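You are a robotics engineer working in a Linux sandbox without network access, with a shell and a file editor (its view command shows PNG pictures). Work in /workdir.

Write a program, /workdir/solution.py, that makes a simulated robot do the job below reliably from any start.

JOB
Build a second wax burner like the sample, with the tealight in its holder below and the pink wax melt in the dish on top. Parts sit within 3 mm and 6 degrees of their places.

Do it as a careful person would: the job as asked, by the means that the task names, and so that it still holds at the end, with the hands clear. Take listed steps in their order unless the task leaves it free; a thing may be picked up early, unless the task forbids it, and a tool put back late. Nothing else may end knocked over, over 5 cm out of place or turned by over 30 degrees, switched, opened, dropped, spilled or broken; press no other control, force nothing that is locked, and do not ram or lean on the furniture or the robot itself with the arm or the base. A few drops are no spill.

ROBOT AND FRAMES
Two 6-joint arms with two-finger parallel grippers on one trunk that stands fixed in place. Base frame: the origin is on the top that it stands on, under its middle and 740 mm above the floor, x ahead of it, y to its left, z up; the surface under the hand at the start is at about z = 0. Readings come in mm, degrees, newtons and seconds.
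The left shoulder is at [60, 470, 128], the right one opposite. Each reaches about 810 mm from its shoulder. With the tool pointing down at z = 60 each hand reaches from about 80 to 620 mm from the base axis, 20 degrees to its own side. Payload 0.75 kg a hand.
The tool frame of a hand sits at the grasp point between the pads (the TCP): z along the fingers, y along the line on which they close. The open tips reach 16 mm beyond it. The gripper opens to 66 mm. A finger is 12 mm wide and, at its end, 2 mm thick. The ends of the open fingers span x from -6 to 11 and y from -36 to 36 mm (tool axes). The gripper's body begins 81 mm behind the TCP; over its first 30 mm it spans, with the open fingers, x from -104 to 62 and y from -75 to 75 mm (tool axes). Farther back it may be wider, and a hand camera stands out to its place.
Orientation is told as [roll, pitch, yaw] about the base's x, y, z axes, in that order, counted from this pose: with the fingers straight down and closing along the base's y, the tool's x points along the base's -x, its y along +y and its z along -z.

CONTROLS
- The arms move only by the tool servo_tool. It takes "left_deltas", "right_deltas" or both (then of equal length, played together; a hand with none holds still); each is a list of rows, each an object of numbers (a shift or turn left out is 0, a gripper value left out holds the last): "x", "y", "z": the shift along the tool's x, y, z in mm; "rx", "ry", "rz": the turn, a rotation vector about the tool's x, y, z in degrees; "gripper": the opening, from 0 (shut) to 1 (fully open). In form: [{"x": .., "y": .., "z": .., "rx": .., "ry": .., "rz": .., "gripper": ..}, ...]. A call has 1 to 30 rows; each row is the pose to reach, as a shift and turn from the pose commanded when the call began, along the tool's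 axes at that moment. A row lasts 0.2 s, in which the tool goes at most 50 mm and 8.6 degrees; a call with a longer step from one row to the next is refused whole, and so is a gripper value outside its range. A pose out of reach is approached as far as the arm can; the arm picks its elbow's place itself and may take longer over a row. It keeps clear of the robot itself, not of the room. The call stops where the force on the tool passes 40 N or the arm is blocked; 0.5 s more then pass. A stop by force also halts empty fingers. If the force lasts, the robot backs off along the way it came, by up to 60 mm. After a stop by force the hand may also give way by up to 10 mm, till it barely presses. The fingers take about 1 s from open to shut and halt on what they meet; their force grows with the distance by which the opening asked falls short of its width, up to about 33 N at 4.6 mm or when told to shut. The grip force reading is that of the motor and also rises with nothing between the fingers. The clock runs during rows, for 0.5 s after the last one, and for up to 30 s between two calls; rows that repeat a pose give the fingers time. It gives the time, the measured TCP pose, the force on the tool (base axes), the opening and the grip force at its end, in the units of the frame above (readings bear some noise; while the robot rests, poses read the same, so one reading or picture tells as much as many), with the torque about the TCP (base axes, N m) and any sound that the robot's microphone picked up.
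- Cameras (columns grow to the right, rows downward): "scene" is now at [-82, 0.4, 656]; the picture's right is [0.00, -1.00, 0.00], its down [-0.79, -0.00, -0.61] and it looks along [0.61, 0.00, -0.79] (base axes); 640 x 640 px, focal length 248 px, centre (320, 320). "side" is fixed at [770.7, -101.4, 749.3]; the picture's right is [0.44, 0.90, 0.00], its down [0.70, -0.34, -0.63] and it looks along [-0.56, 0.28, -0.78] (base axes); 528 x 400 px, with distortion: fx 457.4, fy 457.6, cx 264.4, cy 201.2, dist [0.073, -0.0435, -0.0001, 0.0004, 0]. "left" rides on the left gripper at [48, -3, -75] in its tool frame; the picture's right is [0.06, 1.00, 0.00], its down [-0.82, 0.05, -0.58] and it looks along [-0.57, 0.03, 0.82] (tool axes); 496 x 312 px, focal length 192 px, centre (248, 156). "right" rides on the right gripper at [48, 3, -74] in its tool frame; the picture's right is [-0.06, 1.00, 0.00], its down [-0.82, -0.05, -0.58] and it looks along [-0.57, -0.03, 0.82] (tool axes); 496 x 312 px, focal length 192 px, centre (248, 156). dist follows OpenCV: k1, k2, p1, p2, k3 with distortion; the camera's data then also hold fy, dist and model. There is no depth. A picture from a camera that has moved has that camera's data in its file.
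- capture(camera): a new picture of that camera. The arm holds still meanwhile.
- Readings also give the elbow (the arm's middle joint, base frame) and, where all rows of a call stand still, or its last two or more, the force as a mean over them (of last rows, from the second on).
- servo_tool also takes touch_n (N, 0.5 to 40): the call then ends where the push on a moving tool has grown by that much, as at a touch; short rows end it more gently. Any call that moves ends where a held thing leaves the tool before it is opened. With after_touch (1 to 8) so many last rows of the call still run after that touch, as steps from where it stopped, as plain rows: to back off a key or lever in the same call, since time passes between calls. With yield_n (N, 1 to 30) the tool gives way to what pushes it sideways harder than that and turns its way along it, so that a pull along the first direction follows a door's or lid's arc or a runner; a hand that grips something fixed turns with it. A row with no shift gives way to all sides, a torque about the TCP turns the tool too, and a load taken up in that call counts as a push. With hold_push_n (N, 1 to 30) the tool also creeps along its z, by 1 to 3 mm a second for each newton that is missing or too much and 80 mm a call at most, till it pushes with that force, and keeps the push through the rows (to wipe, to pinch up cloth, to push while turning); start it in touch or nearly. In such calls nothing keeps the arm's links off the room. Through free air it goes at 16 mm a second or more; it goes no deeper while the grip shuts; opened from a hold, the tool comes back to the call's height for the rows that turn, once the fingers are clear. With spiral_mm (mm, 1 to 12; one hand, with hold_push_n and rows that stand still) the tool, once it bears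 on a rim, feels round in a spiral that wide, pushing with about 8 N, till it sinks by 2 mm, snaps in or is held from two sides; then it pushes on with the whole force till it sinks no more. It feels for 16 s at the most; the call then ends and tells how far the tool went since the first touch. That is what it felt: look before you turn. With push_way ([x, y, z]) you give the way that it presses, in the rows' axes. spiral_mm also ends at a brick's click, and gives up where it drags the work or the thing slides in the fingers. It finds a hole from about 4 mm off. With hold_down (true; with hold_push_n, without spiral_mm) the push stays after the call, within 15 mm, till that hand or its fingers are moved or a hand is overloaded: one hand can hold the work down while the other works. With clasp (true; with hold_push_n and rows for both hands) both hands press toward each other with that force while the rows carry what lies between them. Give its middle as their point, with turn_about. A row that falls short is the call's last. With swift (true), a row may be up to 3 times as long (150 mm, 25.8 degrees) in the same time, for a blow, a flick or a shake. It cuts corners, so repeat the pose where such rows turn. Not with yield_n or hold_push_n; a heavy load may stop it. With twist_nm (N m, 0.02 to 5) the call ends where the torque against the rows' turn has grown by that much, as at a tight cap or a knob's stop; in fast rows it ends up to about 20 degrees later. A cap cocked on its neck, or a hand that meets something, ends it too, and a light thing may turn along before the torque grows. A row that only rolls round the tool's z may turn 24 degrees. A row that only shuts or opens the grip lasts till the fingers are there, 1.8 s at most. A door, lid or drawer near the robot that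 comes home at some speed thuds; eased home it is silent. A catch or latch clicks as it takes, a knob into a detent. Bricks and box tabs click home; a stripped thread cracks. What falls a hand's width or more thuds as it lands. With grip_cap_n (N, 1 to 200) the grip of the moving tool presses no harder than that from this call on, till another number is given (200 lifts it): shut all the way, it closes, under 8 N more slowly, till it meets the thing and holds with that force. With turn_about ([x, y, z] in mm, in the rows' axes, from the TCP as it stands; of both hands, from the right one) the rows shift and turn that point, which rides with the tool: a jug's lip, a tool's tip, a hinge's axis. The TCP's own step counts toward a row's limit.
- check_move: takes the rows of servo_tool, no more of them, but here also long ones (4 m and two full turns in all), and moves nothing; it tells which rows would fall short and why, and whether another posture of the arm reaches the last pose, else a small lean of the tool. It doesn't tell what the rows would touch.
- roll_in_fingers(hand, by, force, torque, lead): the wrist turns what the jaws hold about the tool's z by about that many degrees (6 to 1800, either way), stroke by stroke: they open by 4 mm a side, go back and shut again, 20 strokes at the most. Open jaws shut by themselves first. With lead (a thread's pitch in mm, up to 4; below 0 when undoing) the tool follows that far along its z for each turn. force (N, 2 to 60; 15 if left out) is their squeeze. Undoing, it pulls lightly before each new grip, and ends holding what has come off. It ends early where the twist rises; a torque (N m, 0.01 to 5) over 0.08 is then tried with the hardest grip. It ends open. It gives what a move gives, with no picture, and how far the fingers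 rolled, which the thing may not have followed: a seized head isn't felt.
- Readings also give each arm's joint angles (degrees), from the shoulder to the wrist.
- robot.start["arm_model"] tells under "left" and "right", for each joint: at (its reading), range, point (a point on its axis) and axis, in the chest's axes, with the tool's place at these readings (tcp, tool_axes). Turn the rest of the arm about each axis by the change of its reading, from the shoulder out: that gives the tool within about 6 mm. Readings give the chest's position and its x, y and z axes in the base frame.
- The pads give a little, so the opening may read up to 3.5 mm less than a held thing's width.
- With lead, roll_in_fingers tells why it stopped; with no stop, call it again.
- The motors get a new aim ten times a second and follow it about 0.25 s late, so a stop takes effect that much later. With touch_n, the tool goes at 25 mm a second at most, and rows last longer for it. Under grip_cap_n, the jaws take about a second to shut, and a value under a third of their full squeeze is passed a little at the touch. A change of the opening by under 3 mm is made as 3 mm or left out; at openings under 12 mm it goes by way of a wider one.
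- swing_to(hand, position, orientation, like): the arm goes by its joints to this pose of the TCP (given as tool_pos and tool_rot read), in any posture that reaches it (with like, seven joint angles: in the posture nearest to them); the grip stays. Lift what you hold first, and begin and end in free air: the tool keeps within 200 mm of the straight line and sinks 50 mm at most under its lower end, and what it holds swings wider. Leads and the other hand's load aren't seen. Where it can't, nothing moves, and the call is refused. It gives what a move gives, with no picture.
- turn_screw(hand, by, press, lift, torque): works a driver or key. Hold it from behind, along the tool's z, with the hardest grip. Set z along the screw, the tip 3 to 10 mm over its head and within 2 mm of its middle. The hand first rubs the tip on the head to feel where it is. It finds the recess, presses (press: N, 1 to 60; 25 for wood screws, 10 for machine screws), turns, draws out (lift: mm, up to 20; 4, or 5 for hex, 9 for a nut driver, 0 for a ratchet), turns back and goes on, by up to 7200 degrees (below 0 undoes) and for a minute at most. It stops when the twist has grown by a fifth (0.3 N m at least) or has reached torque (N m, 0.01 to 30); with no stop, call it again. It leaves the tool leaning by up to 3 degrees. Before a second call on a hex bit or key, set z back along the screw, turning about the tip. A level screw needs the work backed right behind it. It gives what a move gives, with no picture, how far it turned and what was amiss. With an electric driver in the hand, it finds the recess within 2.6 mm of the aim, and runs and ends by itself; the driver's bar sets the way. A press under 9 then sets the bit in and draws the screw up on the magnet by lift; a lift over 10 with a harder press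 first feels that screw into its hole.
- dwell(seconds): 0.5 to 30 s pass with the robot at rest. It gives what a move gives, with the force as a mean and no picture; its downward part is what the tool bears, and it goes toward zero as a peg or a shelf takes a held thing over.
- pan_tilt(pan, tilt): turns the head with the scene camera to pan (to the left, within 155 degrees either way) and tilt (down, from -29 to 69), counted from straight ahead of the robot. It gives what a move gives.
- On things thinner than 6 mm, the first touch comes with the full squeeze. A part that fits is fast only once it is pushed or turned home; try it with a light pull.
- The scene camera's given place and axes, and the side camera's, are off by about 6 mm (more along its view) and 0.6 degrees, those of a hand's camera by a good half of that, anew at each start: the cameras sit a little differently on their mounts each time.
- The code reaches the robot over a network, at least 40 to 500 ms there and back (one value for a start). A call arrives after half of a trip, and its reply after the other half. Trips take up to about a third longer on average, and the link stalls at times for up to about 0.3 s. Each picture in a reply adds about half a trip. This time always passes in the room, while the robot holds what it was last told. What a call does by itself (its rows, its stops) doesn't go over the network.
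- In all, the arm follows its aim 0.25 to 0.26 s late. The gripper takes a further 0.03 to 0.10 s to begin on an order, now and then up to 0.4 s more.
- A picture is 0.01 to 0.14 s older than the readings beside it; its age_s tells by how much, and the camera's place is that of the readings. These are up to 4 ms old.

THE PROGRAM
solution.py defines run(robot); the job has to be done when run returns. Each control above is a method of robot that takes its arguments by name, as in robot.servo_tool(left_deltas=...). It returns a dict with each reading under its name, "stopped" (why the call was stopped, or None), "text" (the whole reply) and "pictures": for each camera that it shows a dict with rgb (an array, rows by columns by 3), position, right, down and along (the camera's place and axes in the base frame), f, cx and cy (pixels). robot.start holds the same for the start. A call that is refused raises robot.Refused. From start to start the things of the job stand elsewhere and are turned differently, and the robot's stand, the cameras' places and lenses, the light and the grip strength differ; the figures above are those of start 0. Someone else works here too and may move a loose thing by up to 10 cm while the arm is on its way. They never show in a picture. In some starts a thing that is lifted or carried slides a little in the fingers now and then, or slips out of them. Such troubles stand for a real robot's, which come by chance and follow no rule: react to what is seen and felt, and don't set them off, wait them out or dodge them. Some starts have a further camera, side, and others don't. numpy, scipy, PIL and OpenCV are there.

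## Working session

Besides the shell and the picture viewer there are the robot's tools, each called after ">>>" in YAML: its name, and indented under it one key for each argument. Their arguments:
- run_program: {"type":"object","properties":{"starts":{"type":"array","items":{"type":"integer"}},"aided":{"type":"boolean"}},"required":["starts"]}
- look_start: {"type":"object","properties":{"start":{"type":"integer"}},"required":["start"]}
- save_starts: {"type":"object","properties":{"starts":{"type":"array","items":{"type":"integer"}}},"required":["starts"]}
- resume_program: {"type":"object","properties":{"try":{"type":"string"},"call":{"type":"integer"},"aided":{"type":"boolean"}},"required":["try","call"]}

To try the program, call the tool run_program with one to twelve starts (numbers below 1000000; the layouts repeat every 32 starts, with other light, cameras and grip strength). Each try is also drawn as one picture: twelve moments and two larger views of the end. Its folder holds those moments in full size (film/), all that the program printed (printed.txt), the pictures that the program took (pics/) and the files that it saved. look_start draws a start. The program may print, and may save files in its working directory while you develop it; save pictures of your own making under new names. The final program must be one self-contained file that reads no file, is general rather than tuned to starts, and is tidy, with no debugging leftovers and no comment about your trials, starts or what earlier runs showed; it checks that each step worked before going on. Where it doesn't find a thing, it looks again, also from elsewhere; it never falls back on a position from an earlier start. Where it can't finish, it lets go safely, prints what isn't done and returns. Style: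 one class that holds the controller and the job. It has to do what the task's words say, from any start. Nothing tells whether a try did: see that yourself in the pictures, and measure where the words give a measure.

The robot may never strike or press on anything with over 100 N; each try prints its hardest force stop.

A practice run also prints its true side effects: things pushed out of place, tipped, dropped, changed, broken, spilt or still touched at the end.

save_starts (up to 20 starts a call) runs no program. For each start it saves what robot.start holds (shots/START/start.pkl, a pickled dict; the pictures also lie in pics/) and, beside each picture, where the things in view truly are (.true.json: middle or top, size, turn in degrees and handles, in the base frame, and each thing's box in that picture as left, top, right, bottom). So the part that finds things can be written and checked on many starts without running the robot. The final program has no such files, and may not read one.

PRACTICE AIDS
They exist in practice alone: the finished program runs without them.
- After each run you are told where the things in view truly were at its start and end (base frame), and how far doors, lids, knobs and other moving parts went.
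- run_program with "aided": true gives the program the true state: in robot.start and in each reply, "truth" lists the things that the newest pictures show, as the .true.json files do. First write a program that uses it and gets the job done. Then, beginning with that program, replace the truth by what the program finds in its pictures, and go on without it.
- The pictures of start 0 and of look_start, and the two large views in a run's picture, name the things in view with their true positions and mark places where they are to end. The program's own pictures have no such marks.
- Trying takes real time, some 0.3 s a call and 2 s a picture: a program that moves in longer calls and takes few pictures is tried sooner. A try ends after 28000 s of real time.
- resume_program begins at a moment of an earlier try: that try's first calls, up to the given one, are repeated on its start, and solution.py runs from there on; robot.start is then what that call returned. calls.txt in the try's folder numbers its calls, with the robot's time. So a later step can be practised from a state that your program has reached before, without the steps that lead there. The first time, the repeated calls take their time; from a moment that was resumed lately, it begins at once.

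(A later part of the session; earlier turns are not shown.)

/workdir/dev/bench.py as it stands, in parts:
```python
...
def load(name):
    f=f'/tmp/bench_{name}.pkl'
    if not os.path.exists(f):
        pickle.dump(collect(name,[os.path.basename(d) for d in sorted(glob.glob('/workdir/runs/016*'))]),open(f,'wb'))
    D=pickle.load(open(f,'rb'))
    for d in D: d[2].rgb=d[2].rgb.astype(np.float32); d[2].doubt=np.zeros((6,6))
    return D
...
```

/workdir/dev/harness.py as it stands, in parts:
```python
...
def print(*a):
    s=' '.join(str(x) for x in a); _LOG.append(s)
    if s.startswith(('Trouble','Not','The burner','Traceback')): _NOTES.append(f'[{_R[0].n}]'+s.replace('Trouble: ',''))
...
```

```bash
cd /workdir; cat src/b_vision.py
```

```text
# ---------------------------------------------------------------- pictures

def camera_pose(picture):
    pose = frame(picture['position'])
    axes = np.array([picture['right'], picture['down'], picture['along']]).T
    pose[:3, :3] = Rotation.from_matrix(axes).as_matrix()
    return pose


def make_view(picture, tool, mount, doubt, width=None):
    """A picture with the pose of what carries the camera and the covariance of that pose.
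    For a hand's camera, width is the opening, and the fingers are masked."""
    rgb = np.array(picture['rgb'], np.float32)
    view = Record(rgb=rgb, f=picture['f'], centre=np.array([picture['cx'], picture['cy']]) - 0.5,
                  tool=tool, mount=mount, doubt=doubt, width=width, tints=None,
                  masked=np.ones(rgb.shape[:2], np.uint8))
    view.masked[3:-3, 3:-3] = 0
    for side in (-1, 1) if width is not None else ():
        corners = finger_outline(width, side)
        corners = np.vstack([corners[:4], corners[3:] + [0, 120 * side, 0], corners[4:]])
        polygon = [project(view, carry(tool, corners))[0].round().astype(np.int32)]
        cv2.fillPoly(view.masked, polygon, 2)
        cv2.polylines(view.masked, polygon, True, 2, 5)
    return view


def eye_of(view):
    return (view.tool @ view.mount)[:3, 3]


def pose_in(view, body):
    return view.tool @ body.pose if body.held else body.pose


def project(view, points):
    """Pixels of the points, and the points in the camera's frame."""
    local = carry(inverse(view.tool @ view.mount), points)
    return local[..., :2] / np.maximum(local[..., 2:], 5) * view.f + view.centre, local


def sample(image, pixels, outside=0, method=cv2.INTER_LINEAR):
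    grid = np.clip(pixels, -99, 9999).astype(np.float32).reshape(len(pixels), -1, 2)
    values = cv2.remap(image, grid, None, method, borderValue=outside)
    return values.reshape(pixels.shape[:-1] + image.shape[2:])


def in_sight(view, points):
    """Whether the points lie in the picture and not behind a finger."""
    pixels, local = project(view, points)
    masked = sample(view.masked, pixels, 1, cv2.INTER_NEAREST)
    clear = masked == 0
    if view.width is not None:
        held = carry(inverse(view.tool), points)
        clear |= (masked == 2) & (np.abs(held[..., 1]) < view.width / 2 + 2) & (held[..., 2] < 10)
    return clear & (local[..., 2] > 20)


def tints(view):
    """For each colour, how well each pixel fits it, judged against the table's hue."""
    if view.tints is None:
        smooth = cv2.GaussianBlur(view.rgb, (0, 0), 0.6)
        logs = np.log(smooth + 10)
        red, blue, light = logs[..., 0] - logs[..., 1], logs[..., 2] - logs[..., 1], smooth.max(2)
        table = (np.abs(red - 0.17) < 0.13) & (np.abs(blue + 0.33) < 0.2) & (light > 130)
        if table.sum() > 2000:
            red, blue = red + 0.17 - np.median(red[table]), blue - 0.3 - np.median(blue[table])
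        brass = ramp(blue, -0.52, -0.75) * ramp(red + 0.45 * blue, 0.15, 0.05) * ramp(light, 35, 60)
        view.tints = {
            'table': ramp(np.abs(red - 0.17), 0.16, 0.1) * ramp(np.abs(blue + 0.3), 0.2, 0.12),
            'teal': ramp(red, -0.1, -0.22) * ramp(light, 30, 60),
            'pink': ramp(red, 0.12, 0.25) * ramp(blue, -0.03, 0.08) * ramp(light, 60, 110),
            'gold': ramp(blue, -0.36, -0.55) * ramp(red, 0.5, 0.4) * ramp(light, 70, 110),
            'brass': cv2.morphologyEx(brass, cv2.MORPH_CLOSE, np.ones((7, 7))),
            'wood': ramp(red, 0.2, 0.29) * ramp(blue, 0.05, -0.03) * ramp(blue, -0.6, -0.45),
            'white': (ramp(blue, -0.25, -0.15) * ramp(red, -0.17, -0.08) * ramp(red, 0.24, 0.16)
                      * ramp(light, 70, 110))}
    return view.tints


def visible_edges(view, bodies, screens):
    """The bodies' edge samples that neither they nor the screens hide, and whose each is."""
    eye = eye_of(view)
    rows, owners = [], []
    for index, body in enumerate(bodies):
        pose = pose_in(view, body)
        own = outline(body.shape, carry(inverse(pose), eye))
        own[:, :9] = (own[:, :9].reshape(-1, 3) @ pose[:3, :3].T).reshape(-1, 9)
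        own[:, :3] += pose[:3, 3]
        rows.append(own)
        owners += [index] * len(own)
    rows, owners = np.vstack(rows), np.array(owners)
    keep = in_sight(view, rows[:, :3])
    keep &= (rows[:, 6:9] * unit(eye - rows[:, :3])).sum(1) > rows[:, 12]
    rows, owners = rows[keep], owners[keep]
    for index, body in enumerate([*bodies, *screens]):
        margin = np.where(owners == index, -0.4, 1.2)
        keep = ~hidden(body.shape, pose_in(view, body), rows[:, :3], eye, margin)
        rows, owners = rows[keep], owners[keep]
    return rows, owners


def edge_motion(view, bodies, rows, owners):
    """Pixels and normals of edge samples, and how far each moves along its normal as
    the camera is nudged (first six columns) and the bodies are nudged and swell (seven each)."""
    points = rows[:, :3]
    pixels, local = project(view, points)
    along = unit(project(view, points + 0.1 * rows[:, 3:6])[0] - pixels)
    normals = along[:, ::-1] * [1, -1]
    outward = ((project(view, points + 0.1 * rows[:, 6:9])[0] - pixels) * normals).sum(1) / 0.1
    normals *= np.sign(outward)[:, None]
    pull = np.c_[normals, -(normals * local[:, :2]).sum(1) / local[:, 2]] * view.f / local[:, 2:]
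    pull = pull @ (view.tool @ view.mount)[:3, :3].T
    motion = np.zeros((len(rows), 6 + 7 * len(bodies)))
    for index, body in enumerate(bodies):
        own = owners == index
        twist = np.radians(np.cross(points[own] - pose_in(view, body)[:3, 3], pull[own]))
        axes = view.tool[:3, :3] if body.held else np.eye(3)
        motion[own, 7 * index + 6:7 * index + 13] = np.c_[pull[own] @ axes, twist @ axes,
                                                          np.abs(outward[own])]
        if not body.held:
            twist = np.radians(np.cross(points[own] - view.tool[:3, 3], pull[own]))
            motion[own, :6] = -np.c_[pull[own], twist]
    return pixels, normals, motion


def edge_candidates(view, pixels, normals, cues, reach):
    """Offsets and strengths of the steps in colour across each edge sample."""
    offsets = np.arange(-reach - 1.25, reach + 1.3, 0.5)
    lines = pixels[:, None] + normals[:, None] * offsets[:, None]
    colours = sample(view.rgb, lines, method=cv2.INTER_CUBIC)
    steps = colours[:, :-3] - colours[:, 3:]
    slope = np.where(cues.any(1)[:, None], (steps * cues[:, None]).sum(2), length(steps) - 4)
    before, peak, after = slope[:, :-2], slope[:, 1:-1], slope[:, 2:]
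    between = 0.25 * (before - after) / np.minimum(before - 2 * peak + after, -1e-3)
    strength = np.maximum(peak - 4, 0) / (np.abs(peak) + 20) * (peak >= before) * (peak > after)
    masked = sample(view.masked, lines, 1, cv2.INTER_NEAREST)[:, 2:-3]
    strength *= (masked == 0) | (masked == masked[:, masked.shape[1] // 2, None])
    return offsets[2:-3] + 0.25 + np.clip(between, -0.25, 0.25), strength


def joint_doubt(view, bodies, sway):
    """The covariance of all that is fitted. Sway is the doubt about x, y and turn
    that the built-in bodies share."""
    spreads = np.zeros((len(bodies), 7))
    for own, body in zip(spreads, bodies):
        own[5:] = (0, 0.1) if body.held else (body.shape.spin, body.shape.swell)
        own[:6] += 0 if body.spread is None else body.spread
    doubt = np.diag(np.r_[np.zeros(6), spreads.ravel()] ** 2 + 1e-6)
    doubt[:6, :6] += view.doubt
    shared = np.zeros((len(doubt), 3))
    built = [index for index, body in enumerate(bodies) if body.built]
    for index in built:
        x, y = np.radians((bodies[index].pose - bodies[built[0]].pose)[:2, 3])
        shared[7 * index + np.array([6, 7, 11])] = [[1, 0, -y], [0, 1, x], [0, 0, 1]]
    return doubt + (shared * sway) @ (shared * sway).T


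def fit(view, bodies, screens=(), breadth=0.8, sway=(1, 1, 0.7)):
    """Moves copies of the view and the bodies, within their doubt, till the bodies' edges
    lie on the picture's. Each body gets the count of its visible samples (seen) and the
    share of them that met an edge (match). What is held keeps the swell that it had."""
    start, starts = view.tool, [body.pose for body in bodies]
    view, bodies = copy(view), [copy(body) for body in bodies]
    prior = joint_doubt(view, bodies, sway)
    stiffness = np.linalg.inv(prior)
    state, information = np.zeros(len(prior)), stiffness
    swells = np.array([body.swell * body.held for body in bodies])
    for stage in breadth * np.array([1, 0.4, 0.16, 0.06, 0.02]):
        rows, owners = visible_edges(view, bodies, screens)
        met = np.zeros(len(rows), bool)
        if not len(rows):
            break
        rows[:, :3] += rows[:, 6:9] * (swells + state[12::7])[owners, None]
        pixels, normals, motion = edge_motion(view, bodies, rows, owners)
        blur = np.minimum(stage * np.sqrt(((motion @ prior) * motion).sum(1)), 14)
        offsets, strength = edge_candidates(view, pixels, normals, rows[:, 9:12],
                                            np.ceil(2.5 * blur.max() + 2))
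        step = np.zeros(len(state))
        for share in (1, 0.8, 0.63, 0.5):
            variance = (share * blur) ** 2 + 0.7
            apart = offsets - (motion @ step)[:, None]
            votes = strength * np.exp(-apart ** 2 / (2 * variance[:, None]))
            total = votes.sum(1) + 1e-9
            weighted = motion.T * total / (total + 0.08) / variance
            information = weighted @ motion + stiffness
            step = np.linalg.solve(
                information, weighted @ ((votes * offsets).sum(1) / total) - stiffness @ state)
        met = (strength * (np.abs(apart) < 1.1)).max(1) > 0.1
        state += step
        view.tool = nudge(start, state[:6])
        for body, pose, own in zip(bodies, starts, state[6:].reshape(-1, 7)):
            body.pose = nudge(pose, own[:6])
            body.swell = body.swell if body.held else own[6]
    view.doubt = np.linalg.inv(information)[:6, :6]
    view.hits, view.samples = met.sum(), len(met)
    for index, body in enumerate(bodies):
        body.seen = (owners == index).sum()
        body.match = met[owners == index].sum() / max(body.seen, 1)
    return view, bodies


def best_fit(view, bodies, screens):
    """The best of several fits that begin at different places and search more or less widely."""
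    best = fit(view, bodies, screens)
    still = np.zeros(6)
    tries = [(still, 0.3, 1, 0), (still, 2.5, 1, 0), (still, 0.8, 5, 0)]
    tries += [(1.2 * side * step, 0.5, 1, 0) for step in np.linalg.cholesky(view.doubt).T
              for side in (-1, 1) if length(step[:3]) + 3 * length(step[3:]) > 2]
    if any(body.shape.spin and body.seen for body in best[1]):
        tries += [(still, 0.5, 1, spin) for spin in (1.1, -1.1)]
    for step, breadth, sway, spin in tries:
        start, spun = copy(view), [copy(body) for body in bodies]
        start.tool = nudge(view.tool, step)
        for body in spun:
            body.pose = body.pose @ frame(turn=UP * spin * body.shape.spin)
        other = fit(start, spun, screens, breadth, sway)
        if other[0].hits > 1.015 * best[0].hits + 3:
            best = other
    return best


def mount_error(picture, mount, width):
    """How far a hand's camera sits from its given place, by the outline of the fingers."""
    view = make_view(picture, mount, np.eye(4), np.diag(np.square([3.5, 3, 4.5, 0.3, 0.3, 0.3])))
    view.rgb = np.maximum(view.rgb, 50)
    return gap(mount, best_fit(view, [thing('fingers', fingers(width), np.eye(4))], [])[0].tool)


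def ground_grid(corner, size, cell, height):
    x, y = np.meshgrid(*(c + np.arange(0, s, cell) for c, s in zip(corner, size)), indexing='ij')
    return np.stack([x, y, np.full_like(x, height)], -1)


def board_guesses(view):
    """Poses of the board that would explain the large teal patches of a view."""
    cell = 3.0
    grid = ground_grid((-300, -800), (1200, 1600), cell, BOARD_TOP)
    teal = (sample(tints(view)['teal'], project(view, grid)[0]) > 0.5) & in_sight(view, grid)
    teal = cv2.morphologyEx(teal.astype(np.uint8), cv2.MORPH_OPEN, np.ones((3, 3)))
    count, labels = cv2.connectedComponents(cv2.dilate(teal, np.ones((9, 9))))
    for label in range(1, count):
        points = grid[(labels == label) & (teal > 0)][:, :2].astype(np.float32)
        if len(points) * cell ** 2 > 20000:
            centre, size, yaw = cv2.minAreaRect(points)
            yaw += 90 * (size[1] > size[0])
            spare = (2 * BOARD_HALF[0] - max(size)) / 2
            for flip, shift in product((0, 180), (0, spare, -spare) if abs(spare) > 10 else (0,)):
                yield frame((*centre, 0), (0, 0, yaw + flip)) @ frame((shift, 0, 0))


def blobs(view, form, count):
    """Points where a patch of the shape's colour and size shows, the likeliest first."""
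    cell = 2.0
    grid = ground_grid((-560, -360), (1060, 720), cell, form.height + BOARD_TOP / 2)
    shown = in_sight(view, grid).astype(np.float32)
    colour = sample(tints(view)[form.tint], project(view, grid)[0]) * shown
    span = np.arange(-(form.radius + 12) // cell, (form.radius + 12) // cell + 1) * cell
    span -= span.mean()
    radius = np.hypot(span[:, None], span)

    def mean_over(inner, outer):
        kernel = ((radius >= inner) & (radius <= outer)).astype(np.float32)
        area = np.maximum(cv2.filter2D(shown, -1, kernel), 0.7 * kernel.sum())
        return cv2.filter2D(colour, -1, kernel) / area

    response = (mean_over(*form.face) + mean_over(0.75 * form.radius, form.radius)
                - 1.2 * mean_over(form.radius + 4, form.radius + 11))
    for _ in range(count):
        best = np.unravel_index(response.argmax(), response.shape)
        if response[best] < 0.25:
            return
        yield grid[best]
        response[length(grid - grid[best]) < form.radius] = 0


def rods(view, known):
    """Middles and turns of a leg that would explain the brass which known bodies do not:
    for each of the largest patches, standing, and the likeliest for several tilts."""
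    eye, brass = eye_of(view), tints(view)['brass'] * (view.masked == 0)
    rows, columns = np.nonzero(brass > 0.25)
    rays = np.c_[(np.c_[columns, rows] - view.centre) / view.f, np.ones(len(rows))]
    rays = rays @ (view.tool @ view.mount)[:3, :3].T
    feet = eye + rays * eye[2] / np.maximum(-rays[:, 2:], 0.05)
    far = length(feet - eye)
    free = (np.abs(feet[:, :2]) < BOARD_HALF + [160, 320]).all(1) & (far < 2 * eye[2])
    for body in known:
        if body.shape.tint in ('brass', 'gold'):
            free &= ~hidden(body.shape, pose_in(view, body), feet, eye, 0.012 * eye[2])
    brass[rows[~free], columns[~free]] = 0
    labels = cv2.connectedComponents((brass > 0.25).astype(np.uint8))[1][rows, columns]
    sizes = np.bincount(labels, free, 1)
    for label in np.argsort(-sizes)[:min((sizes > 12).sum(), 4)]:
        patch = np.flatnonzero(labels == label)
        top = feet[patch[far[patch] >= np.quantile(far[patch], 0.85)]].mean(0)
        yield eye + (top - eye) * (1 - (BOARD_TOP + LEG.height) / eye[2]) - UP * LEG.height / 2, frame()
        for tilt in (45, 65, 78, 90, 102, 115, 135):
            turns = np.array([tipped(tilt, bearing) for bearing in range(0, 180, 5)])
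            height = 20 + 50 * abs(turns[0, 2, 2])
            middles = eye + (feet[patch[::len(patch) // 300 + 1]] - eye) * (1 - height / eye[2])
            marks = turns[:, None, :3, 2] * np.arange(-63, 64, 6)[:, None]
            pixels = project(view, middles[:, None, None] + marks)[0]
            response = sample(brass, pixels) @ np.r_[-1, -1, np.ones(18), -1, -1]
            spot, turn = np.unravel_index(response.argmax(), response.shape)
            if response[spot, turn] > 6:
                for shift in (0, 8, -8) if tilt == 90 else (0,):
                    yield middles[spot] + shift * turns[turn, :3, 2], turns[turn]


def colour_share(view, body, screens):
    """How much of a body's top, or of a leg's shaft, has the body's colour where in sight."""
    form, pose = body.shape, pose_in(view, body)
    if form is LEG:
        marks = np.outer(np.arange(14, 92, 2), UP)
    else:
        marks = np.vstack([spokes(16) * r + UP * form.height for r in np.linspace(*form.face, 5)[1:]])
    points = carry(pose, marks)
    shown = in_sight(view, points)
    for screen in screens:
        shown &= ~hidden(screen.shape, pose_in(view, screen), points, eye_of(view), 1)
    colour = sample(tints(view)[form.tint], project(view, points)[0])
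    return min((colour * shown).sum() / max(shown.sum(), 20) * (2 if form is LEG else 1), 1)


def bare(view, spot, radius):
    """Whether a view shows nothing but table and board round a spot."""
    points = spot + np.vstack([spokes(24) * r for r in np.linspace(5, radius, 8)])
    ground = np.maximum(tints(view)['table'], tints(view)['teal'])
    return sample(ground, project(view, points)[0]).mean() > 0.85
```

```bash
cd /workdir; cat src/c_arm.py; cat dev/harness.py; ls runs/017_start12; tail -40 runs/017_start12/log.txt | cut -c1-220
```

```text
# ---------------------------------------------------------------- arms

JOINTS = [0, 1, 3, 4, 5, 6]
OPEN = 66.0
PAD = np.array([3.5, 0, 12])
EASY_POSTURE = (20, 90, 0, 70, 0)
JOINT_SLACK = np.array([0.33, 0.55, 0.4, 0.15, 0.15, 0.33])
SCATTER = np.array([0.07, 0.12, 0.22, 0.1, 0.2, 0.1])
# An arm's readings are off by a turn of each joint, a shift and turn of the room, a shift
# that rides with the tool, and a little play, which changes as the arm moves.
PLAY = np.array([0.7, 0.7, 0.7, 0.17, 0.17, 0.17])
ERROR_SPREAD = np.r_[0.8, 0.2, 0.35, 3.2, 1.9, 2.2, 10, 10, 2.5, 0.2, 0.2, 0.7, 2, 2, 3.5, PLAY]


def make_arm(name, start):
    model = start['arm_model'][name]
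    root, home = frame(start['chest position']), frame(model['tcp'])
    root[:3, :3] = Rotation.from_matrix(np.transpose(start['chest axes'])).as_matrix()
    home[:3, :3] = Rotation.from_matrix(np.transpose(model['tool_axes'])).as_matrix()
    zero, axes, pivots, limits = (np.array(model[key], float)[JOINTS]
                                  for key in ('at', 'axis', 'point', 'range'))
    limits += [2, -2]
    limits[2, 0] = 16
    return Record(name=name, root=root, home=home, zero=zero, axes=unit(axes), pivots=pivots,
                  limits=limits, joints=zero, order=zero, width=OPEN,
                  slack=np.c_[np.zeros(6), JOINT_SLACK],
                  slack_doubt=np.array([np.diag([0.5, 0.3 * s]) ** 2 for s in JOINT_SLACK]),
                  error=0 * ERROR_SPREAD, error_doubt=np.diag(ERROR_SPREAD ** 2), seen_at=zero,
                  mount=None, calibrated=False, load=None, parked=False)


def chain(arm, joints):
    """The tool's pose as the motors would read it, and its Jacobian."""
    pose, axes, pivots = arm.root, np.zeros((6, 3)), np.zeros((6, 3))
    for index, (axis, pivot) in enumerate(zip(arm.axes, arm.pivots)):
        axes[index], pivots[index] = pose[:3, :3] @ axis, carry(pose, pivot)
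        link = frame(turn=axis * (joints[index] - arm.zero[index]))
        link[:3, 3] = pivot - link[:3, :3] @ pivot
        pose = pose @ link
    pose = pose @ arm.home
    return pose, np.c_[np.radians(np.cross(axes, pose[:3, 3] - pivots)), axes].T


def error_map(pose, jacobian):
    room = np.eye(6)
    room[:3, 3:] = np.radians(np.cross(pose[:3, 3], np.eye(3)))
    return np.hstack([jacobian, room, np.vstack([pose[:3, :3], np.zeros((3, 3))]), np.eye(6)])


def tool_at(arm, joints=None):
    """Where the tool truly is, by all that the pictures have told."""
    pose, jacobian = chain(arm, arm.joints if joints is None else joints)
    return nudge(pose, error_map(pose, jacobian) @ arm.error)


def shoulder_of(arm):
    return carry(arm.root, arm.pivots[1])


def shoulder_to_wrist(arm, tool):
    return carry(tool @ inverse(arm.home), arm.pivots[4]) - shoulder_of(arm)


def within_reach(arm, tool):
    longest = length(arm.pivots[[2, 4]] - arm.pivots[[1, 2]]).sum()
    return length(shoulder_to_wrist(arm, tool)) < longest + 25


def solve(arm, target, seed=None, as_read=False):
    """The joint angles that bring the tool to target, or None."""
    if not within_reach(arm, target):
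        return None
    if seed is None:
        out = shoulder_to_wrist(arm, target) @ arm.root[:3, :3]
        seed = np.r_[np.degrees(np.arctan2(out[1], out[0])) * arm.axes[0, 2], EASY_POSTURE]
        pose = chain(arm, seed)[0]
        roll = gap(pose, aligned(target, pose[:3, 2]))[3:] @ pose[:3, 2]
        seed[5] = roll * np.sign(arm.axes[5] @ arm.home[:3, 2])
    joints = np.array(seed)
    for _ in range(16):
        pose, jacobian = chain(arm, joints)
        miss = gap(pose if as_read else nudge(pose, error_map(pose, jacobian) @ arm.error), target)
        if np.abs(miss).max() < 0.01:
            return joints
        step = np.linalg.lstsq(jacobian, miss, rcond=1e-4)[0]
        joints = joints + step * min(1, 25 / np.abs(step).max())
        if not as_read:
            joints = np.clip(joints, *arm.limits.T)
    return None


def strain(arm, joints):
    """A cost that grows toward a stretched elbow and a wrist bent or rolled far."""
    if joints is None or joints[2] < 30 or joints[4] > arm.limits[4, 1] - 4 or abs(joints[5]) > 160:
        return np.inf
    return (0.7 * max(55 - joints[2], 0) + max(joints[4] - 112, 0) + 0.5 * max(30 - joints[4], 0)
            + 0.08 * abs(joints[5]) + 0.1 * abs(joints[3]))


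def backed(tool, distance):
    return tool @ frame((0, 0, -distance))


def hand_clearance(tool, width, cloud):
    """Least distance from the hand to a cloud of points."""
    x, y, z = carry(inverse(tool), cloud[length(cloud - carry(tool, (0, 0, -90))) < 190]).T
    y, up = np.abs(y), 16 - z
    out = y - width / 2
    solids = [(-up, -out, 0.89 * (out - 2.5 - 0.5 * up), x - 10 - 0.2 * up,
               0.93 * (-4 - 0.38 * up - x), out - 42),
              (45 - up, -out, out - 42, x - 22, -30 - x),
              (97 - up, up - 140, np.abs(x) - 33, y - 76),
              (97 - up, up - 165, x, -105 - x, y - 26),
              (79 - up, up - 135, 30 - x, x - 64, y - 17),
              (97 - up, np.hypot(x, y) - 52)]
    return min(np.max(sides, 0).min(initial=99) for sides in solids)


def hand_corners(tool, width):
    half = width / 2 + 2
    corners = [(-2, half, 16), (9, half, 17), (22, half + 40, -29), (-30, half + 40, -29),
               (70, 20, -58), (38, 82, -76), (-38, 82, -76), (-111, 30, -76)]
    return carry(tool, np.vstack([corners, np.multiply(corners, [1, -1, 1])]))


def skin(tubes, spacing=6):
    """Points on the walls and tops of tubes."""
    points = [np.zeros((0, 3))]
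    for inner, outer, bottom, top in tubes:
        hoops = [(outer, z) for z in np.arange(top, bottom, -spacing)]
        hoops += [(radius, top) for radius in np.arange(inner, outer, 1.5 * spacing)]
        points += [spokes(int(6.3 * r / spacing) + 1) * r + UP * z for r, z in hoops]
    return np.vstack(points)


def slab(centre, half):
    low, high = np.subtract(centre[:2], half), np.add(centre[:2], half)
    return np.array([(*spot, centre[2]) for spot in product(
        *(np.linspace(a, b, int((b - a) / 6) + 2) for a, b in zip(low, high)))])


SIGN = ((228, -42, 29), (45, 10))
FURNITURE = np.vstack([RIM[:, :3], *(slab(*block) for block in (*FITTINGS[:4], SIGN))])
HEAD_POST = skin([(0, 50, 0, 45), (0, 24, 45, 420)], 10)
ARM_FOOT = skin([(0, 115, 0, 25), (0, 65, 25, 170)], 10)



import pickle, time, traceback, sys, builtins
np.set_printoptions(precision=1,suppress=True,linewidth=220)
_LOG=[]; _NOTES=[]
def print(*a):
    s=' '.join(str(x) for x in a); _LOG.append(s)
    if s.startswith(('Trouble','Not','The burner','Traceback')): _NOTES.append(f'[{_R[0].n}]'+s.replace('Trouble: ',''))
_R=[None]
def _p6(T):
    z=T[:3,2]; return f'{T[:3,3]} ax({np.degrees(np.arcsin(np.clip(z[0],-1,1))):.1f},{np.degrees(np.arcsin(np.clip(z[1],-1,1))):.1f}) yaw {np.degrees(np.arctan2(T[1,0],T[0,0])):.1f}'
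class _Rob:
    def __init__(s,r): s.r=r; s.start=r.start; s.Refused=r.Refused; s.n=0; s.last=r.start; s.log=[]; s.truth=None; _R[0]=s; s.first=r.start.get('truth')
    def __getattr__(s,k):
        def f(**a):
            try: o=getattr(s.r,k)(**a)
            finally: s.n+=1
            if k!='capture': s.last=o
            else: s.truth=o.get('truth')
            if o.get('stopped') or 'heard' in o.get('text','') or 'sound' in o.get('text',''): print('   !!',s.n,o.get('stopped'),[l for l in o['text'].split('\n') if 'heard' in l or 'sound' in l])
            s.log.append((k,a,{x:y for x,y in o.items() if x!='pictures'}))
            return o
        return f
_TN={'holder':'tealight holder','tealight':'white tealight','leg':'brass leg','ring':'burner ring','dish':'melt dish','melt':'pink wax melt','base':'burner base'}
class Dev(BurnerBuilder):
    def __init__(s,robot):
        s.dump=[]; s.cur=None; s.K=None; super().__init__(_Rob(robot))
    def tr(s,name,near=None):
        T=s.robot.truth
        if not T: return None
        for t in T:
            if t['name']=='teal kit board': s.K=inverse(frame((*t['centre'][:2],0),(0,0,t['yaw'])))
        if s.K is None: return None
        c=[(carry(s.K,t['centre']),t.get('tilt')) for t in T if t['name']==_TN[name.split()[0]]]
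        return min(c,key=lambda x:length(x[0]-near) if near is not None else 0) if c else None
    def picture(s,c):
        s.pic=super().picture(c); return s.pic
    def look(s,arm,*a,**k):
        t0=tool_at(arm); before=[copy(b) for b in s.scenery(arm)[0]]
        v=super().look(arm,*a,**k); B,S=s.scenery(arm)
        who=sys._getframe(1).f_code.co_name
        e=gap(chain(arm,arm.joints)[0],v.tool)
        print(f'  [{s.robot.n}] look {arm.name} {who} tool {v.tool[:3,3]} w {arm.width} corr {gap(t0,v.tool)} err {e} hits {v.hits}/{v.samples}', ' '.join(f'{b.name}:{b.match:.2f}/{b.seen}' for b in B if b.seen>15 and b.name not in('sample','board','rack')))
        c=s.cur
        if c is not None and c.pose is not None and c.host is not None and c.host.pose is not None and not c.host.held and (not c.held or c is arm.load):
            P=pose_in(v,c); mid=carry(P,(0,0,{'tealight':11.5}.get(c.name,c.shape.height/2))); t=s.tr(c.name,mid); b=s.tr('base')
            print(f'        {c.name}', 'held '+_p6(DOWN@c.pose) if c.held else '', 'at',_p6(P),'seat miss',gap(s.snapped(c,P,s.seat_of(c)),P),'' if t is None else f'TRUE-est {t[0]-mid} tilt {t[1]}'+(f' base {b[0]-carry(s.base.pose,(0,0,9))}' if b else ''))
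        im=overlay(v,B,S); cv2.putText(im,f'{s.robot.n} {who}',(4,610),0,.8,(0,255,255),2); cv2.imwrite(f'L{s.robot.n:03d}.jpg',im,[1,85])
        w=copy(v); w.rgb=None; w.tints=None; w.masked=None
        s.dump.append((s.robot.n,arm.name,who,w,t0,[(b.name,b.pose,b.spread,b.held,b.built) for b in before],[(b.name,b.pose,b.spread,b.held,b.built) for b in B]))
        return v
    def search(s,v,p,*a,**k):
        r=super().search(v,p,*a,**k); t=s.tr(p.name,p.pose[:3,3] if r else None)
        print('  search',p.name,r,_p6(p.pose) if r else '',f'{p.match:.2f}/{p.seen}','' if t is None else f'TRUE {t[0]} tilt {t[1]}'); return r
    def survey(s):
        super().survey(); print('kit',_p6(inverse(s.room)))
    def calibrate(s,arm):
        print('== calibrate',arm.name,s.robot.n); super().calibrate(arm); print('  mount',arm.name,arm.mount[:3,3])
    def choose(s,p):
        t=time.time(); pl=super().choose(p)
        print(f'  plan {p.name}',pl.cost<np.inf and f'{pl.arm.name} cost {pl.cost:.0f} q {solve(pl.arm,pl.tool)} lean {pl.lean}','spot',None if pl.spot is None else pl.spot[:3,3],f'{time.time()-t:.1f}s'); return pl
    def head(s,what,p):
        s.cur=p; print(f'== {p.name} {what}',s.robot.n,s.robot.last['time'])
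    def pick(s,plan,p): s.head('pick',p); super().pick(plan,p)
    def put(s,arm): s.head('put',arm.load); super().put(arm)
    def sight(s,p): s.head('sight',p); super().sight(p)
    def find(s,p): s.head('find',p); super().find(p)
    def judge(s,arm,p,*a,**k):
        r=super().judge(arm,p,*a,**k); print('  judged',p.name,'built' if p.built else 'loose'); return r
    def follow(s,arm,path,*a,**k):
        try: super().follow(arm,path,*a,**k)
        finally:
            if VERBOSE: print(f'  [{s.robot.n}] {sys._getframe(1).f_code.co_name}<{sys._getframe(2).f_code.co_name} n={len(path)} miss',gap(tool_at(arm,path[-1]),tool_at(arm)),'F',np.array(s.robot.last[arm.name+'_ft_force']),'w',arm.width)
    def grip(s,arm,w,*a,**k):
        super().grip(arm,w,*a,**k); print(f'  [{s.robot.n}] grip {w:.0f} -> {arm.width} force',s.robot.last[arm.name+'_grip_force'])
    def advance(s):
        if s.robot.n>MAXCALLS: raise KeyboardInterrupt('too long')
        return super().advance()
VERBOSE=True; MAXCALLS=520
def run(robot):
    d=Dev(robot); t=time.process_time()
    try: d.run()
    except BaseException: print(traceback.format_exc())
    print('calls',d.robot.n,'time',d.robot.last['time'],'cpu',round(time.process_time()-t))
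    open('log.txt','w').write('\n'.join(_LOG)+'\n')
    pickle.dump((d.dump,d.robot.log,d.room),open('dump.pkl','wb'))
    builtins.print((' | '.join(_NOTES))[-700:],_LOG[-1])
L011.jpg
L013.jpg
L015.jpg
L019.jpg
L022.jpg
L026.jpg
L028.jpg
L031.jpg
L033.jpg
L038.jpg
L045.jpg
L047.jpg
L049.jpg
L053.jpg
L057.jpg
L060.jpg
L062.jpg
L066.jpg
L068.jpg
L073.jpg
L078.jpg
L081.jpg
L085.jpg
L088.jpg
L090.jpg
L093.jpg
L095.jpg
L100.jpg
L102.jpg
L106.jpg
L109.jpg
L112.jpg
L114.jpg
L118.jpg
L122.jpg
L126.jpg
L129.jpg
L131.jpg
L136.jpg
L140.jpg
L142.jpg
L145.jpg
L149.jpg
L151.jpg
L156.jpg
L158.jpg
L160.jpg
L163.jpg
L166.jpg
L168.jpg
L172.jpg
L174.jpg
L179.jpg
L181.jpg
L183.jpg
L185.jpg
L188.jpg
L190.jpg
L194.jpg
L196.jpg
L201.jpg
L203.jpg
L206.jpg
L210.jpg
L214.jpg
L216.jpg
L220.jpg
L222.jpg
L224.jpg
L229.jpg
L231.jpg
L235.jpg
L238.jpg
L241.jpg
L243.jpg
L247.jpg
L249.jpg
L254.jpg
L256.jpg
L258.jpg
L261.jpg
L264.jpg
L267.jpg
L269.jpg
L272.jpg
L274.jpg
L279.jpg
calls.txt
dump.pkl
film
film.png
log.txt
pics
printed.txt
solution.py
  search melt True [-286.8  150.8    0. ] ax(0.0,0.0) yaw -8.6 1.00/97 TRUE [-285.7  150.     9. ] tilt 0
  plan melt left cost 51 q [ 70.6  49.4  51.7   1.5  65.6 -17.8] lean 12 spot None 0.6s
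== melt pick 256 488.5
  [257] pass_over<travel n=7 miss [-0.9 -0.7 -1.3 -0.1  0.1 -0.1] F [-0.2 -1.2  0.8] w 58.0
  [258] look left pick tool [-281.   150.9   66.5] w 58.0 corr [-0.6  0.   0.2  0.  -0.  -0. ] err [11.4 -1.8  2.9  2.7 -1.   2.7] hits 137/137 melt:1.00/90
        melt  at [-286.8  151.1   -0. ] ax(0.0,0.0) yaw -8.2 seat miss [-287.4  110.8 -109.    -0.     0.    -0. ] TRUE-est [ 1.1 -1.   0. ] tilt 0 base [-0.3 -0.3 -0. ]
  [259] line<settle n=3 miss [ 0.   0.5  3.6  0.  -0.2  0. ] F [-1.5  5.2 -0.4] w 58.0
  [260] line<settle n=2 miss [-0.2 -0.5  0.2 -0.1 -0.   0.1] F [-0.1  4.5 -1. ] w 58.0
  [261] look left pick tool [-284.1  150.9   46.5] w 58.0 corr [ 0.2  0.   0.2  0.  -0.1 -0. ] err [11.5 -1.8  3.1  2.8 -1.   2.8] hits 123/126 melt:0.97/93
        melt  at [-286.8  151.2   -0. ] ax(0.0,-0.0) yaw -8.5 seat miss [-287.4  111.  -109.     0.     0.    -0. ] TRUE-est [ 1.1 -1.2  0. ] tilt 0 base [-0.3 -0.3 -0. ]
  [262] line<settle n=3 miss [ 0.5 -1.4 -1.5  0.  -0.2  0.1] F [-0.9  3.1 -0.6] w 58.0
  [263] line<settle n=2 miss [-0.  -0.6 -1.6  0.1 -0.1  0.2] F [-1.7  1.4 -0.7] w 58.0
  [264] look left pick tool [-287.7  150.8   27.3] w 58.0 corr [ 0.   0.3 -0.  -0.   0.   0. ] err [11.4 -1.5  3.1  2.7 -1.   2.9] hits 91/105 melt:0.86/94
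        melt  at [-286.7  151.2   -0. ] ax(0.0,-0.0) yaw -8.4 seat miss [-287.3  110.9 -109.     0.     0.    -0. ] TRUE-est [ 1.  -1.2  0. ] tilt 0 base [-0.3 -0.3 -0. ]
  [265] grip 0 -> 37.8 force 6.2
  [266] line<pick n=8 miss [-1.1  0.1 -4.6  0.1 -0.1  0. ] F [-0.5  0.  -2. ] w 37.8
  [267] look left check_load tool [-288.8  150.2   65. ] w 37.8 corr [-0.2 -0.2 -0.  -0.   0.  -0. ] err [11.5 -1.7  3.1  2.7 -1.   2.7] hits 135/137 melt:0.98/92
        melt held [ -6.6  -0.  -26.6] ax(12.0,-0.0) yaw 164.9 at [-287.8  150.3   37.6] ax(-0.2,0.0) yaw -8.2 seat miss [-288.5  110.1  -71.4   -0.    -0.2   -0. ] TRUE-est [ 1.2 -0.3  0.4] tilt 0 base [-0.3 -0.3 -0. ]
== melt put 267 509.1
  [268] pass_over<travel n=20 miss [-3.4  1.2  4.3 -0.2  1.   0. ] F [ 1.  -0.6  0.2] w 37.8
  [269] look left check_load tool [ -1.6  41.1 176.5] w 37.8 corr [ 1.8  0.3 -1.2 -0.3 -0.1 -0.2] err [10.8  0.1 -0.4  2.7  0.3  2.6] hits 477/483 leg 1:0.94/16 leg 3:0.88/16 ring:1.00/76 dish:0.99/77 melt:0.98/91
        melt held [ -6.5  -0.  -26.6] ax(11.8,0.1) yaw 164.7 at [ -1.4  41.5 149.1] ax(1.2,0.6) yaw 29.4 seat miss [-2.9  1.  40.1 -0.6  1.2 -0. ] TRUE-est [-0.5 -0.6  0.9] tilt 1 base [-0.8 -0.6 -0. ]
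  [270] line<settle n=3 miss [ 1.5 -1.2 -0.9 -0.1 -0.2  0.2] F [ 1.  -0.9  0.7] w 37.8
  [271] line<settle n=2 miss [ 0.5  0.  -1.1 -0.  -0.2  0. ] F [ 1.1 -2.   0.9] w 37.8
  [272] look left check_load tool [  1.1  40.5 161.5] w 37.8 corr [-0.5  0.2  0.2  0.   0.1 -0. ] err [10.3  0.3 -0.1  2.6  0.4  2.7] hits 462/474 leg 1:1.00/16 leg 3:0.88/16 ring:0.99/79 dish:0.95/66 melt:0.94/93
        melt held [ -6.8  -0.1 -26.2] ax(11.9,0.1) yaw 164.7 at [  2.   41.5 134.5] ax(-0.2,-0.2) yaw 29.4 seat miss [ 0.4  0.7 25.5  0.2 -0.2  0. ] TRUE-est [-0.7 -0.4  0.5] tilt 0 base [-0.9 -0.8 -0. ]
  [273] line<put n=7 miss [ 0.1  0.1 -0.2  0.2 -0.2  0.1] F [-0.2  0.8  1.6] w 37.8
  [274] look left check_load tool [  1.2  40.3 145.8] w 37.8 corr [ 0.1 -0.1 -0.5 -0.  -0.  -0. ] err [10.3  0.2 -0.5  2.6  0.3  2.7] hits 467/476 leg 1:1.00/16 leg 3:1.00/16 ring:0.99/94 dish:0.99/75 melt:0.92/89
        melt held [ -6.7  -0.  -26.2] ax(11.8,0.0) yaw 164.7 at [  2.2  41.1 118.7] ax(-0.2,0.0) yaw 29.4 seat miss [ 0.6  0.4  9.7 -0.  -0.2 -0. ] TRUE-est [-0.9 -0.1  1.3] tilt 0 base [-1.  -0.7 -0. ]
  [275] grip 43 -> 42.8 force 0.1
  [276] line<release n=4 miss [ 0.4  1.1  0.3  0.1 -0.1 -0. ] F [ 0.5  0.3 -0.8] w 42.8
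  [277] line<withdraw n=4 miss [-0.8  0.1  0.3 -0.1  0.3 -0.1] F [ 0.6 -1.5  0.6] w 42.8
  [278] grip 66 -> 65.9 force 0.0
  [279] look left judge tool [  5.   45.5 182.7] w 65.9 corr [-0.   0.4  0.2  0.1  0.   0.1] err [10.4  0.7 -0.4  2.7  0.4  2.7] hits 622/629 leg 1:0.88/16 leg 3:0.94/16 ring:0.97/125 dish:1.00/120 melt:1.00/72
        melt  at [  1.6  41.3 108.6] ax(0.5,0.6) yaw 28.9 seat miss [ 0.5  0.5 -0.4 -0.6  0.5 -0. ] TRUE-est [-0.4 -0.3  0.4] tilt 0 base [-0.6 -0.8 -0. ]
  search melt True [  1.8  41.5 109. ] ax(0.0,0.0) yaw -1.1 1.00/72 TRUE [  1.3  41.  118. ] tilt 0
  judged melt built
  [280] pass_over<park n=15 miss [-1.   3.   3.1 -0.6  0.8 -0.2] F [-0.6  0.4  0.6] w 65.9
The burner is built.
calls 280 time 538.3 cpu 45
```

```bash
cd /workdir; cat runs/017_start12/printed.txt | cut -c1-400 | head -20; cat > dev/fin.py <<'E'
import pickle,sys,glob,numpy as np
from types import SimpleNamespace
np.set_printoptions(precision=1,suppress=True,linewidth=220)
for r in sys.argv[1:]:
  for d in sorted(glob.glob(f'/workdir/runs/{r}_start*'),key=lambda s:int(s.split('start')[1])):
    try: dump,log,room=pickle.load(open(d+'/dump.pkl','rb'))
    except Exception as e: print(d,e); continue
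    T=[o['truth'] for k,a,o in log if o.get('truth')]
    if not T: continue
    L={}
    for tr in T[-4:]:
        for n in set(t['name'] for t in tr): L[n]=[t for t in tr if t['name']==n]
    yaw=L['teal kit board'][0]['yaw']; c,s=np.cos(np.radians(yaw)),np.sin(np.radians(yaw)); R=np.array([[c,s],[-s,c]])
    b=np.array(L['burner base'][0]['centre'][:2])
    out=[]
    for n in ('tealight holder','white tealight','burner ring','melt dish','pink wax melt'):
        v=min((R@(np.array(t['centre'][:2])-b) for t in L.get(n,[])),key=np.linalg.norm,default=np.full(2,np.nan))
        out.append(f'{n.split()[-1]} {v[0]:4.1f},{v[1]:4.1f} ({np.linalg.norm(v):.1f})')
    print(d[-7:].replace('start','').rjust(4),' | '.join(out))
E
python dev/fin.py 016 017
```

```text
[280]The burner is built. calls 280 time 538.3 cpu 45
  15 holder  1.0, 0.1 (1.0) | tealight  2.1,-0.9 (2.2) | ring  0.1,-1.0 (1.0) | dish  0.1,-1.0 (1.0) | melt  1.9, 1.1 (2.2)
  16 holder -1.0, 0.1 (1.0) | tealight  0.0, 0.0 (0.0) | ring  0.0, 0.0 (0.0) | dish  0.0, 0.0 (0.0) | melt -0.9, 1.1 (1.4)
  17 holder  1.0, 0.1 (1.0) | tealight  1.0, 0.1 (1.0) | ring  0.0, 0.0 (0.0) | dish  1.0, 0.1 (1.0) | melt  0.9, 1.1 (1.4)
  18 holder -0.1,-1.0 (1.0) | tealight -1.1,-0.9 (1.4) | ring -0.1,-1.0 (1.0) | dish -1.1,-0.9 (1.4) | melt -0.1,-2.0 (2.0)
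  19 holder  0.0, 0.0 (0.0) | tealight  0.0,-1.0 (1.0) | ring -0.0, 1.0 (1.0) | dish -0.0, 1.0 (1.0) | melt  0.0, 0.0 (0.0)
  20 holder  0.0, 0.0 (0.0) | tealight  1.0, 1.0 (1.4) | ring -1.0,-0.0 (1.0) | dish -1.0,-0.0 (1.0) | melt -2.0,-0.1 (2.0)
  21 holder -1.0,-0.0 (1.0) | tealight -1.0,-0.0 (1.0) | ring -1.0,-1.0 (1.4) | dish -2.0,-1.0 (2.2) | melt -2.0,-0.0 (2.0)
  22 holder -0.0, 1.0 (1.0) | tealight -0.0, 1.0 (1.0) | ring  0.0, 0.0 (0.0) | dish  0.0, 0.0 (0.0) | melt  2.9, 3.1 (4.2)
  23 holder  1.0, 0.1 (1.0) | tealight  1.0, 0.1 (1.0) | ring  0.0, 0.0 (0.0) | dish  0.0, 0.0 (0.0) | melt  0.0, 0.0 (0.0)
  24 holder  0.0,-1.0 (1.0) | tealight  0.0, 0.0 (0.0) | ring  0.0,-1.0 (1.0) | dish  0.1,-2.0 (2.0) | melt  3.1,-1.9 (3.6)
  25 holder  0.0, 0.0 (0.0) | tealight -0.1, 1.0 (1.0) | ring -0.9,-1.1 (1.4) | dish -1.0,-0.1 (1.0) | melt -0.1, 1.0 (1.0)
  27 holder  0.0, 0.0 (0.0) | tealight  1.0, 0.0 (1.0) | ring  1.0, 0.0 (1.0) | dish  2.0,-0.9 (2.2) | melt  1.0, 0.0 (1.0)
  _0 holder -1.0,-0.1 (1.0) | tealight -0.9,-1.1 (1.4) | ring  0.1,-1.0 (1.0) | dish  0.1,-1.0 (1.0) | melt  1.0, 0.1 (1.0)
  _2 holder  1.0, 0.0 (1.0) | tealight  1.0, 0.0 (1.0) | ring  0.0,-1.0 (1.0) | dish  0.0, 0.0 (0.0) | melt -1.0,-0.0 (1.0)
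  _5 holder  0.0, 0.0 (0.0) | tealight  0.0, 0.0 (0.0) | ring  0.0, 0.0 (0.0) | dish -0.1, 1.0 (1.0) | melt  0.8, 2.1 (2.2)
  _6 holder  0.0,-1.0 (1.0) | tealight  0.0, 0.0 (0.0) | ring  1.0, 0.0 (1.0) | dish  1.0, 1.0 (1.4) | melt  1.0, 2.0 (2.2)
  _7 holder -1.0, 1.0 (1.4) | tealight  0.0, 1.0 (1.0) | ring  1.0,-0.0 (1.0) | dish  1.0,-0.0 (1.0) | melt  0.0, 0.0 (0.0)
  11 holder  1.0,-1.0 (1.4) | tealight  1.0,-1.0 (1.4) | ring  1.0, 0.0 (1.0) | dish  1.0, 0.0 (1.0) | melt  1.0, 2.0 (2.2)
  12 holder -0.0, 1.0 (1.0) | tealight -1.0, 1.0 (1.4) | ring -0.0, 1.0 (1.0) | dish -0.0, 2.0 (2.0) | melt  0.9, 3.0 (3.2)
  26 holder -0.1, 1.0 (1.0) | tealight -1.1, 0.9 (1.4) | ring  0.0, 0.0 (0.0) | dish  0.0, 0.0 (0.0) | melt -0.1, 1.0 (1.0)
  28 holder  0.0, 0.0 (0.0) | tealight  0.0, 0.0 (0.0) | ring  0.0, 0.0 (0.0) | dish  0.0,-1.0 (1.0) | melt  1.0, 0.0 (1.0)
  29 holder  1.0, 0.0 (1.0) | tealight  1.0,-1.0 (1.4) | ring  0.0,-1.0 (1.0) | dish  1.0, 0.0 (1.0) | melt  2.0, 0.0 (2.0)
  30 holder -1.0, 0.0 (1.0) | tealight -1.0, 0.0 (1.0) | ring  0.0, 0.0 (0.0) | dish  0.0, 1.0 (1.0) | melt -2.0, 1.0 (2.2)
  31 holder  0.0, 0.0 (0.0) | tealight  0.0, 0.0 (0.0) | ring  0.0, 0.0 (0.0) | dish  0.1,-1.0 (1.0) | melt  2.0,-0.9 (2.2)
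```

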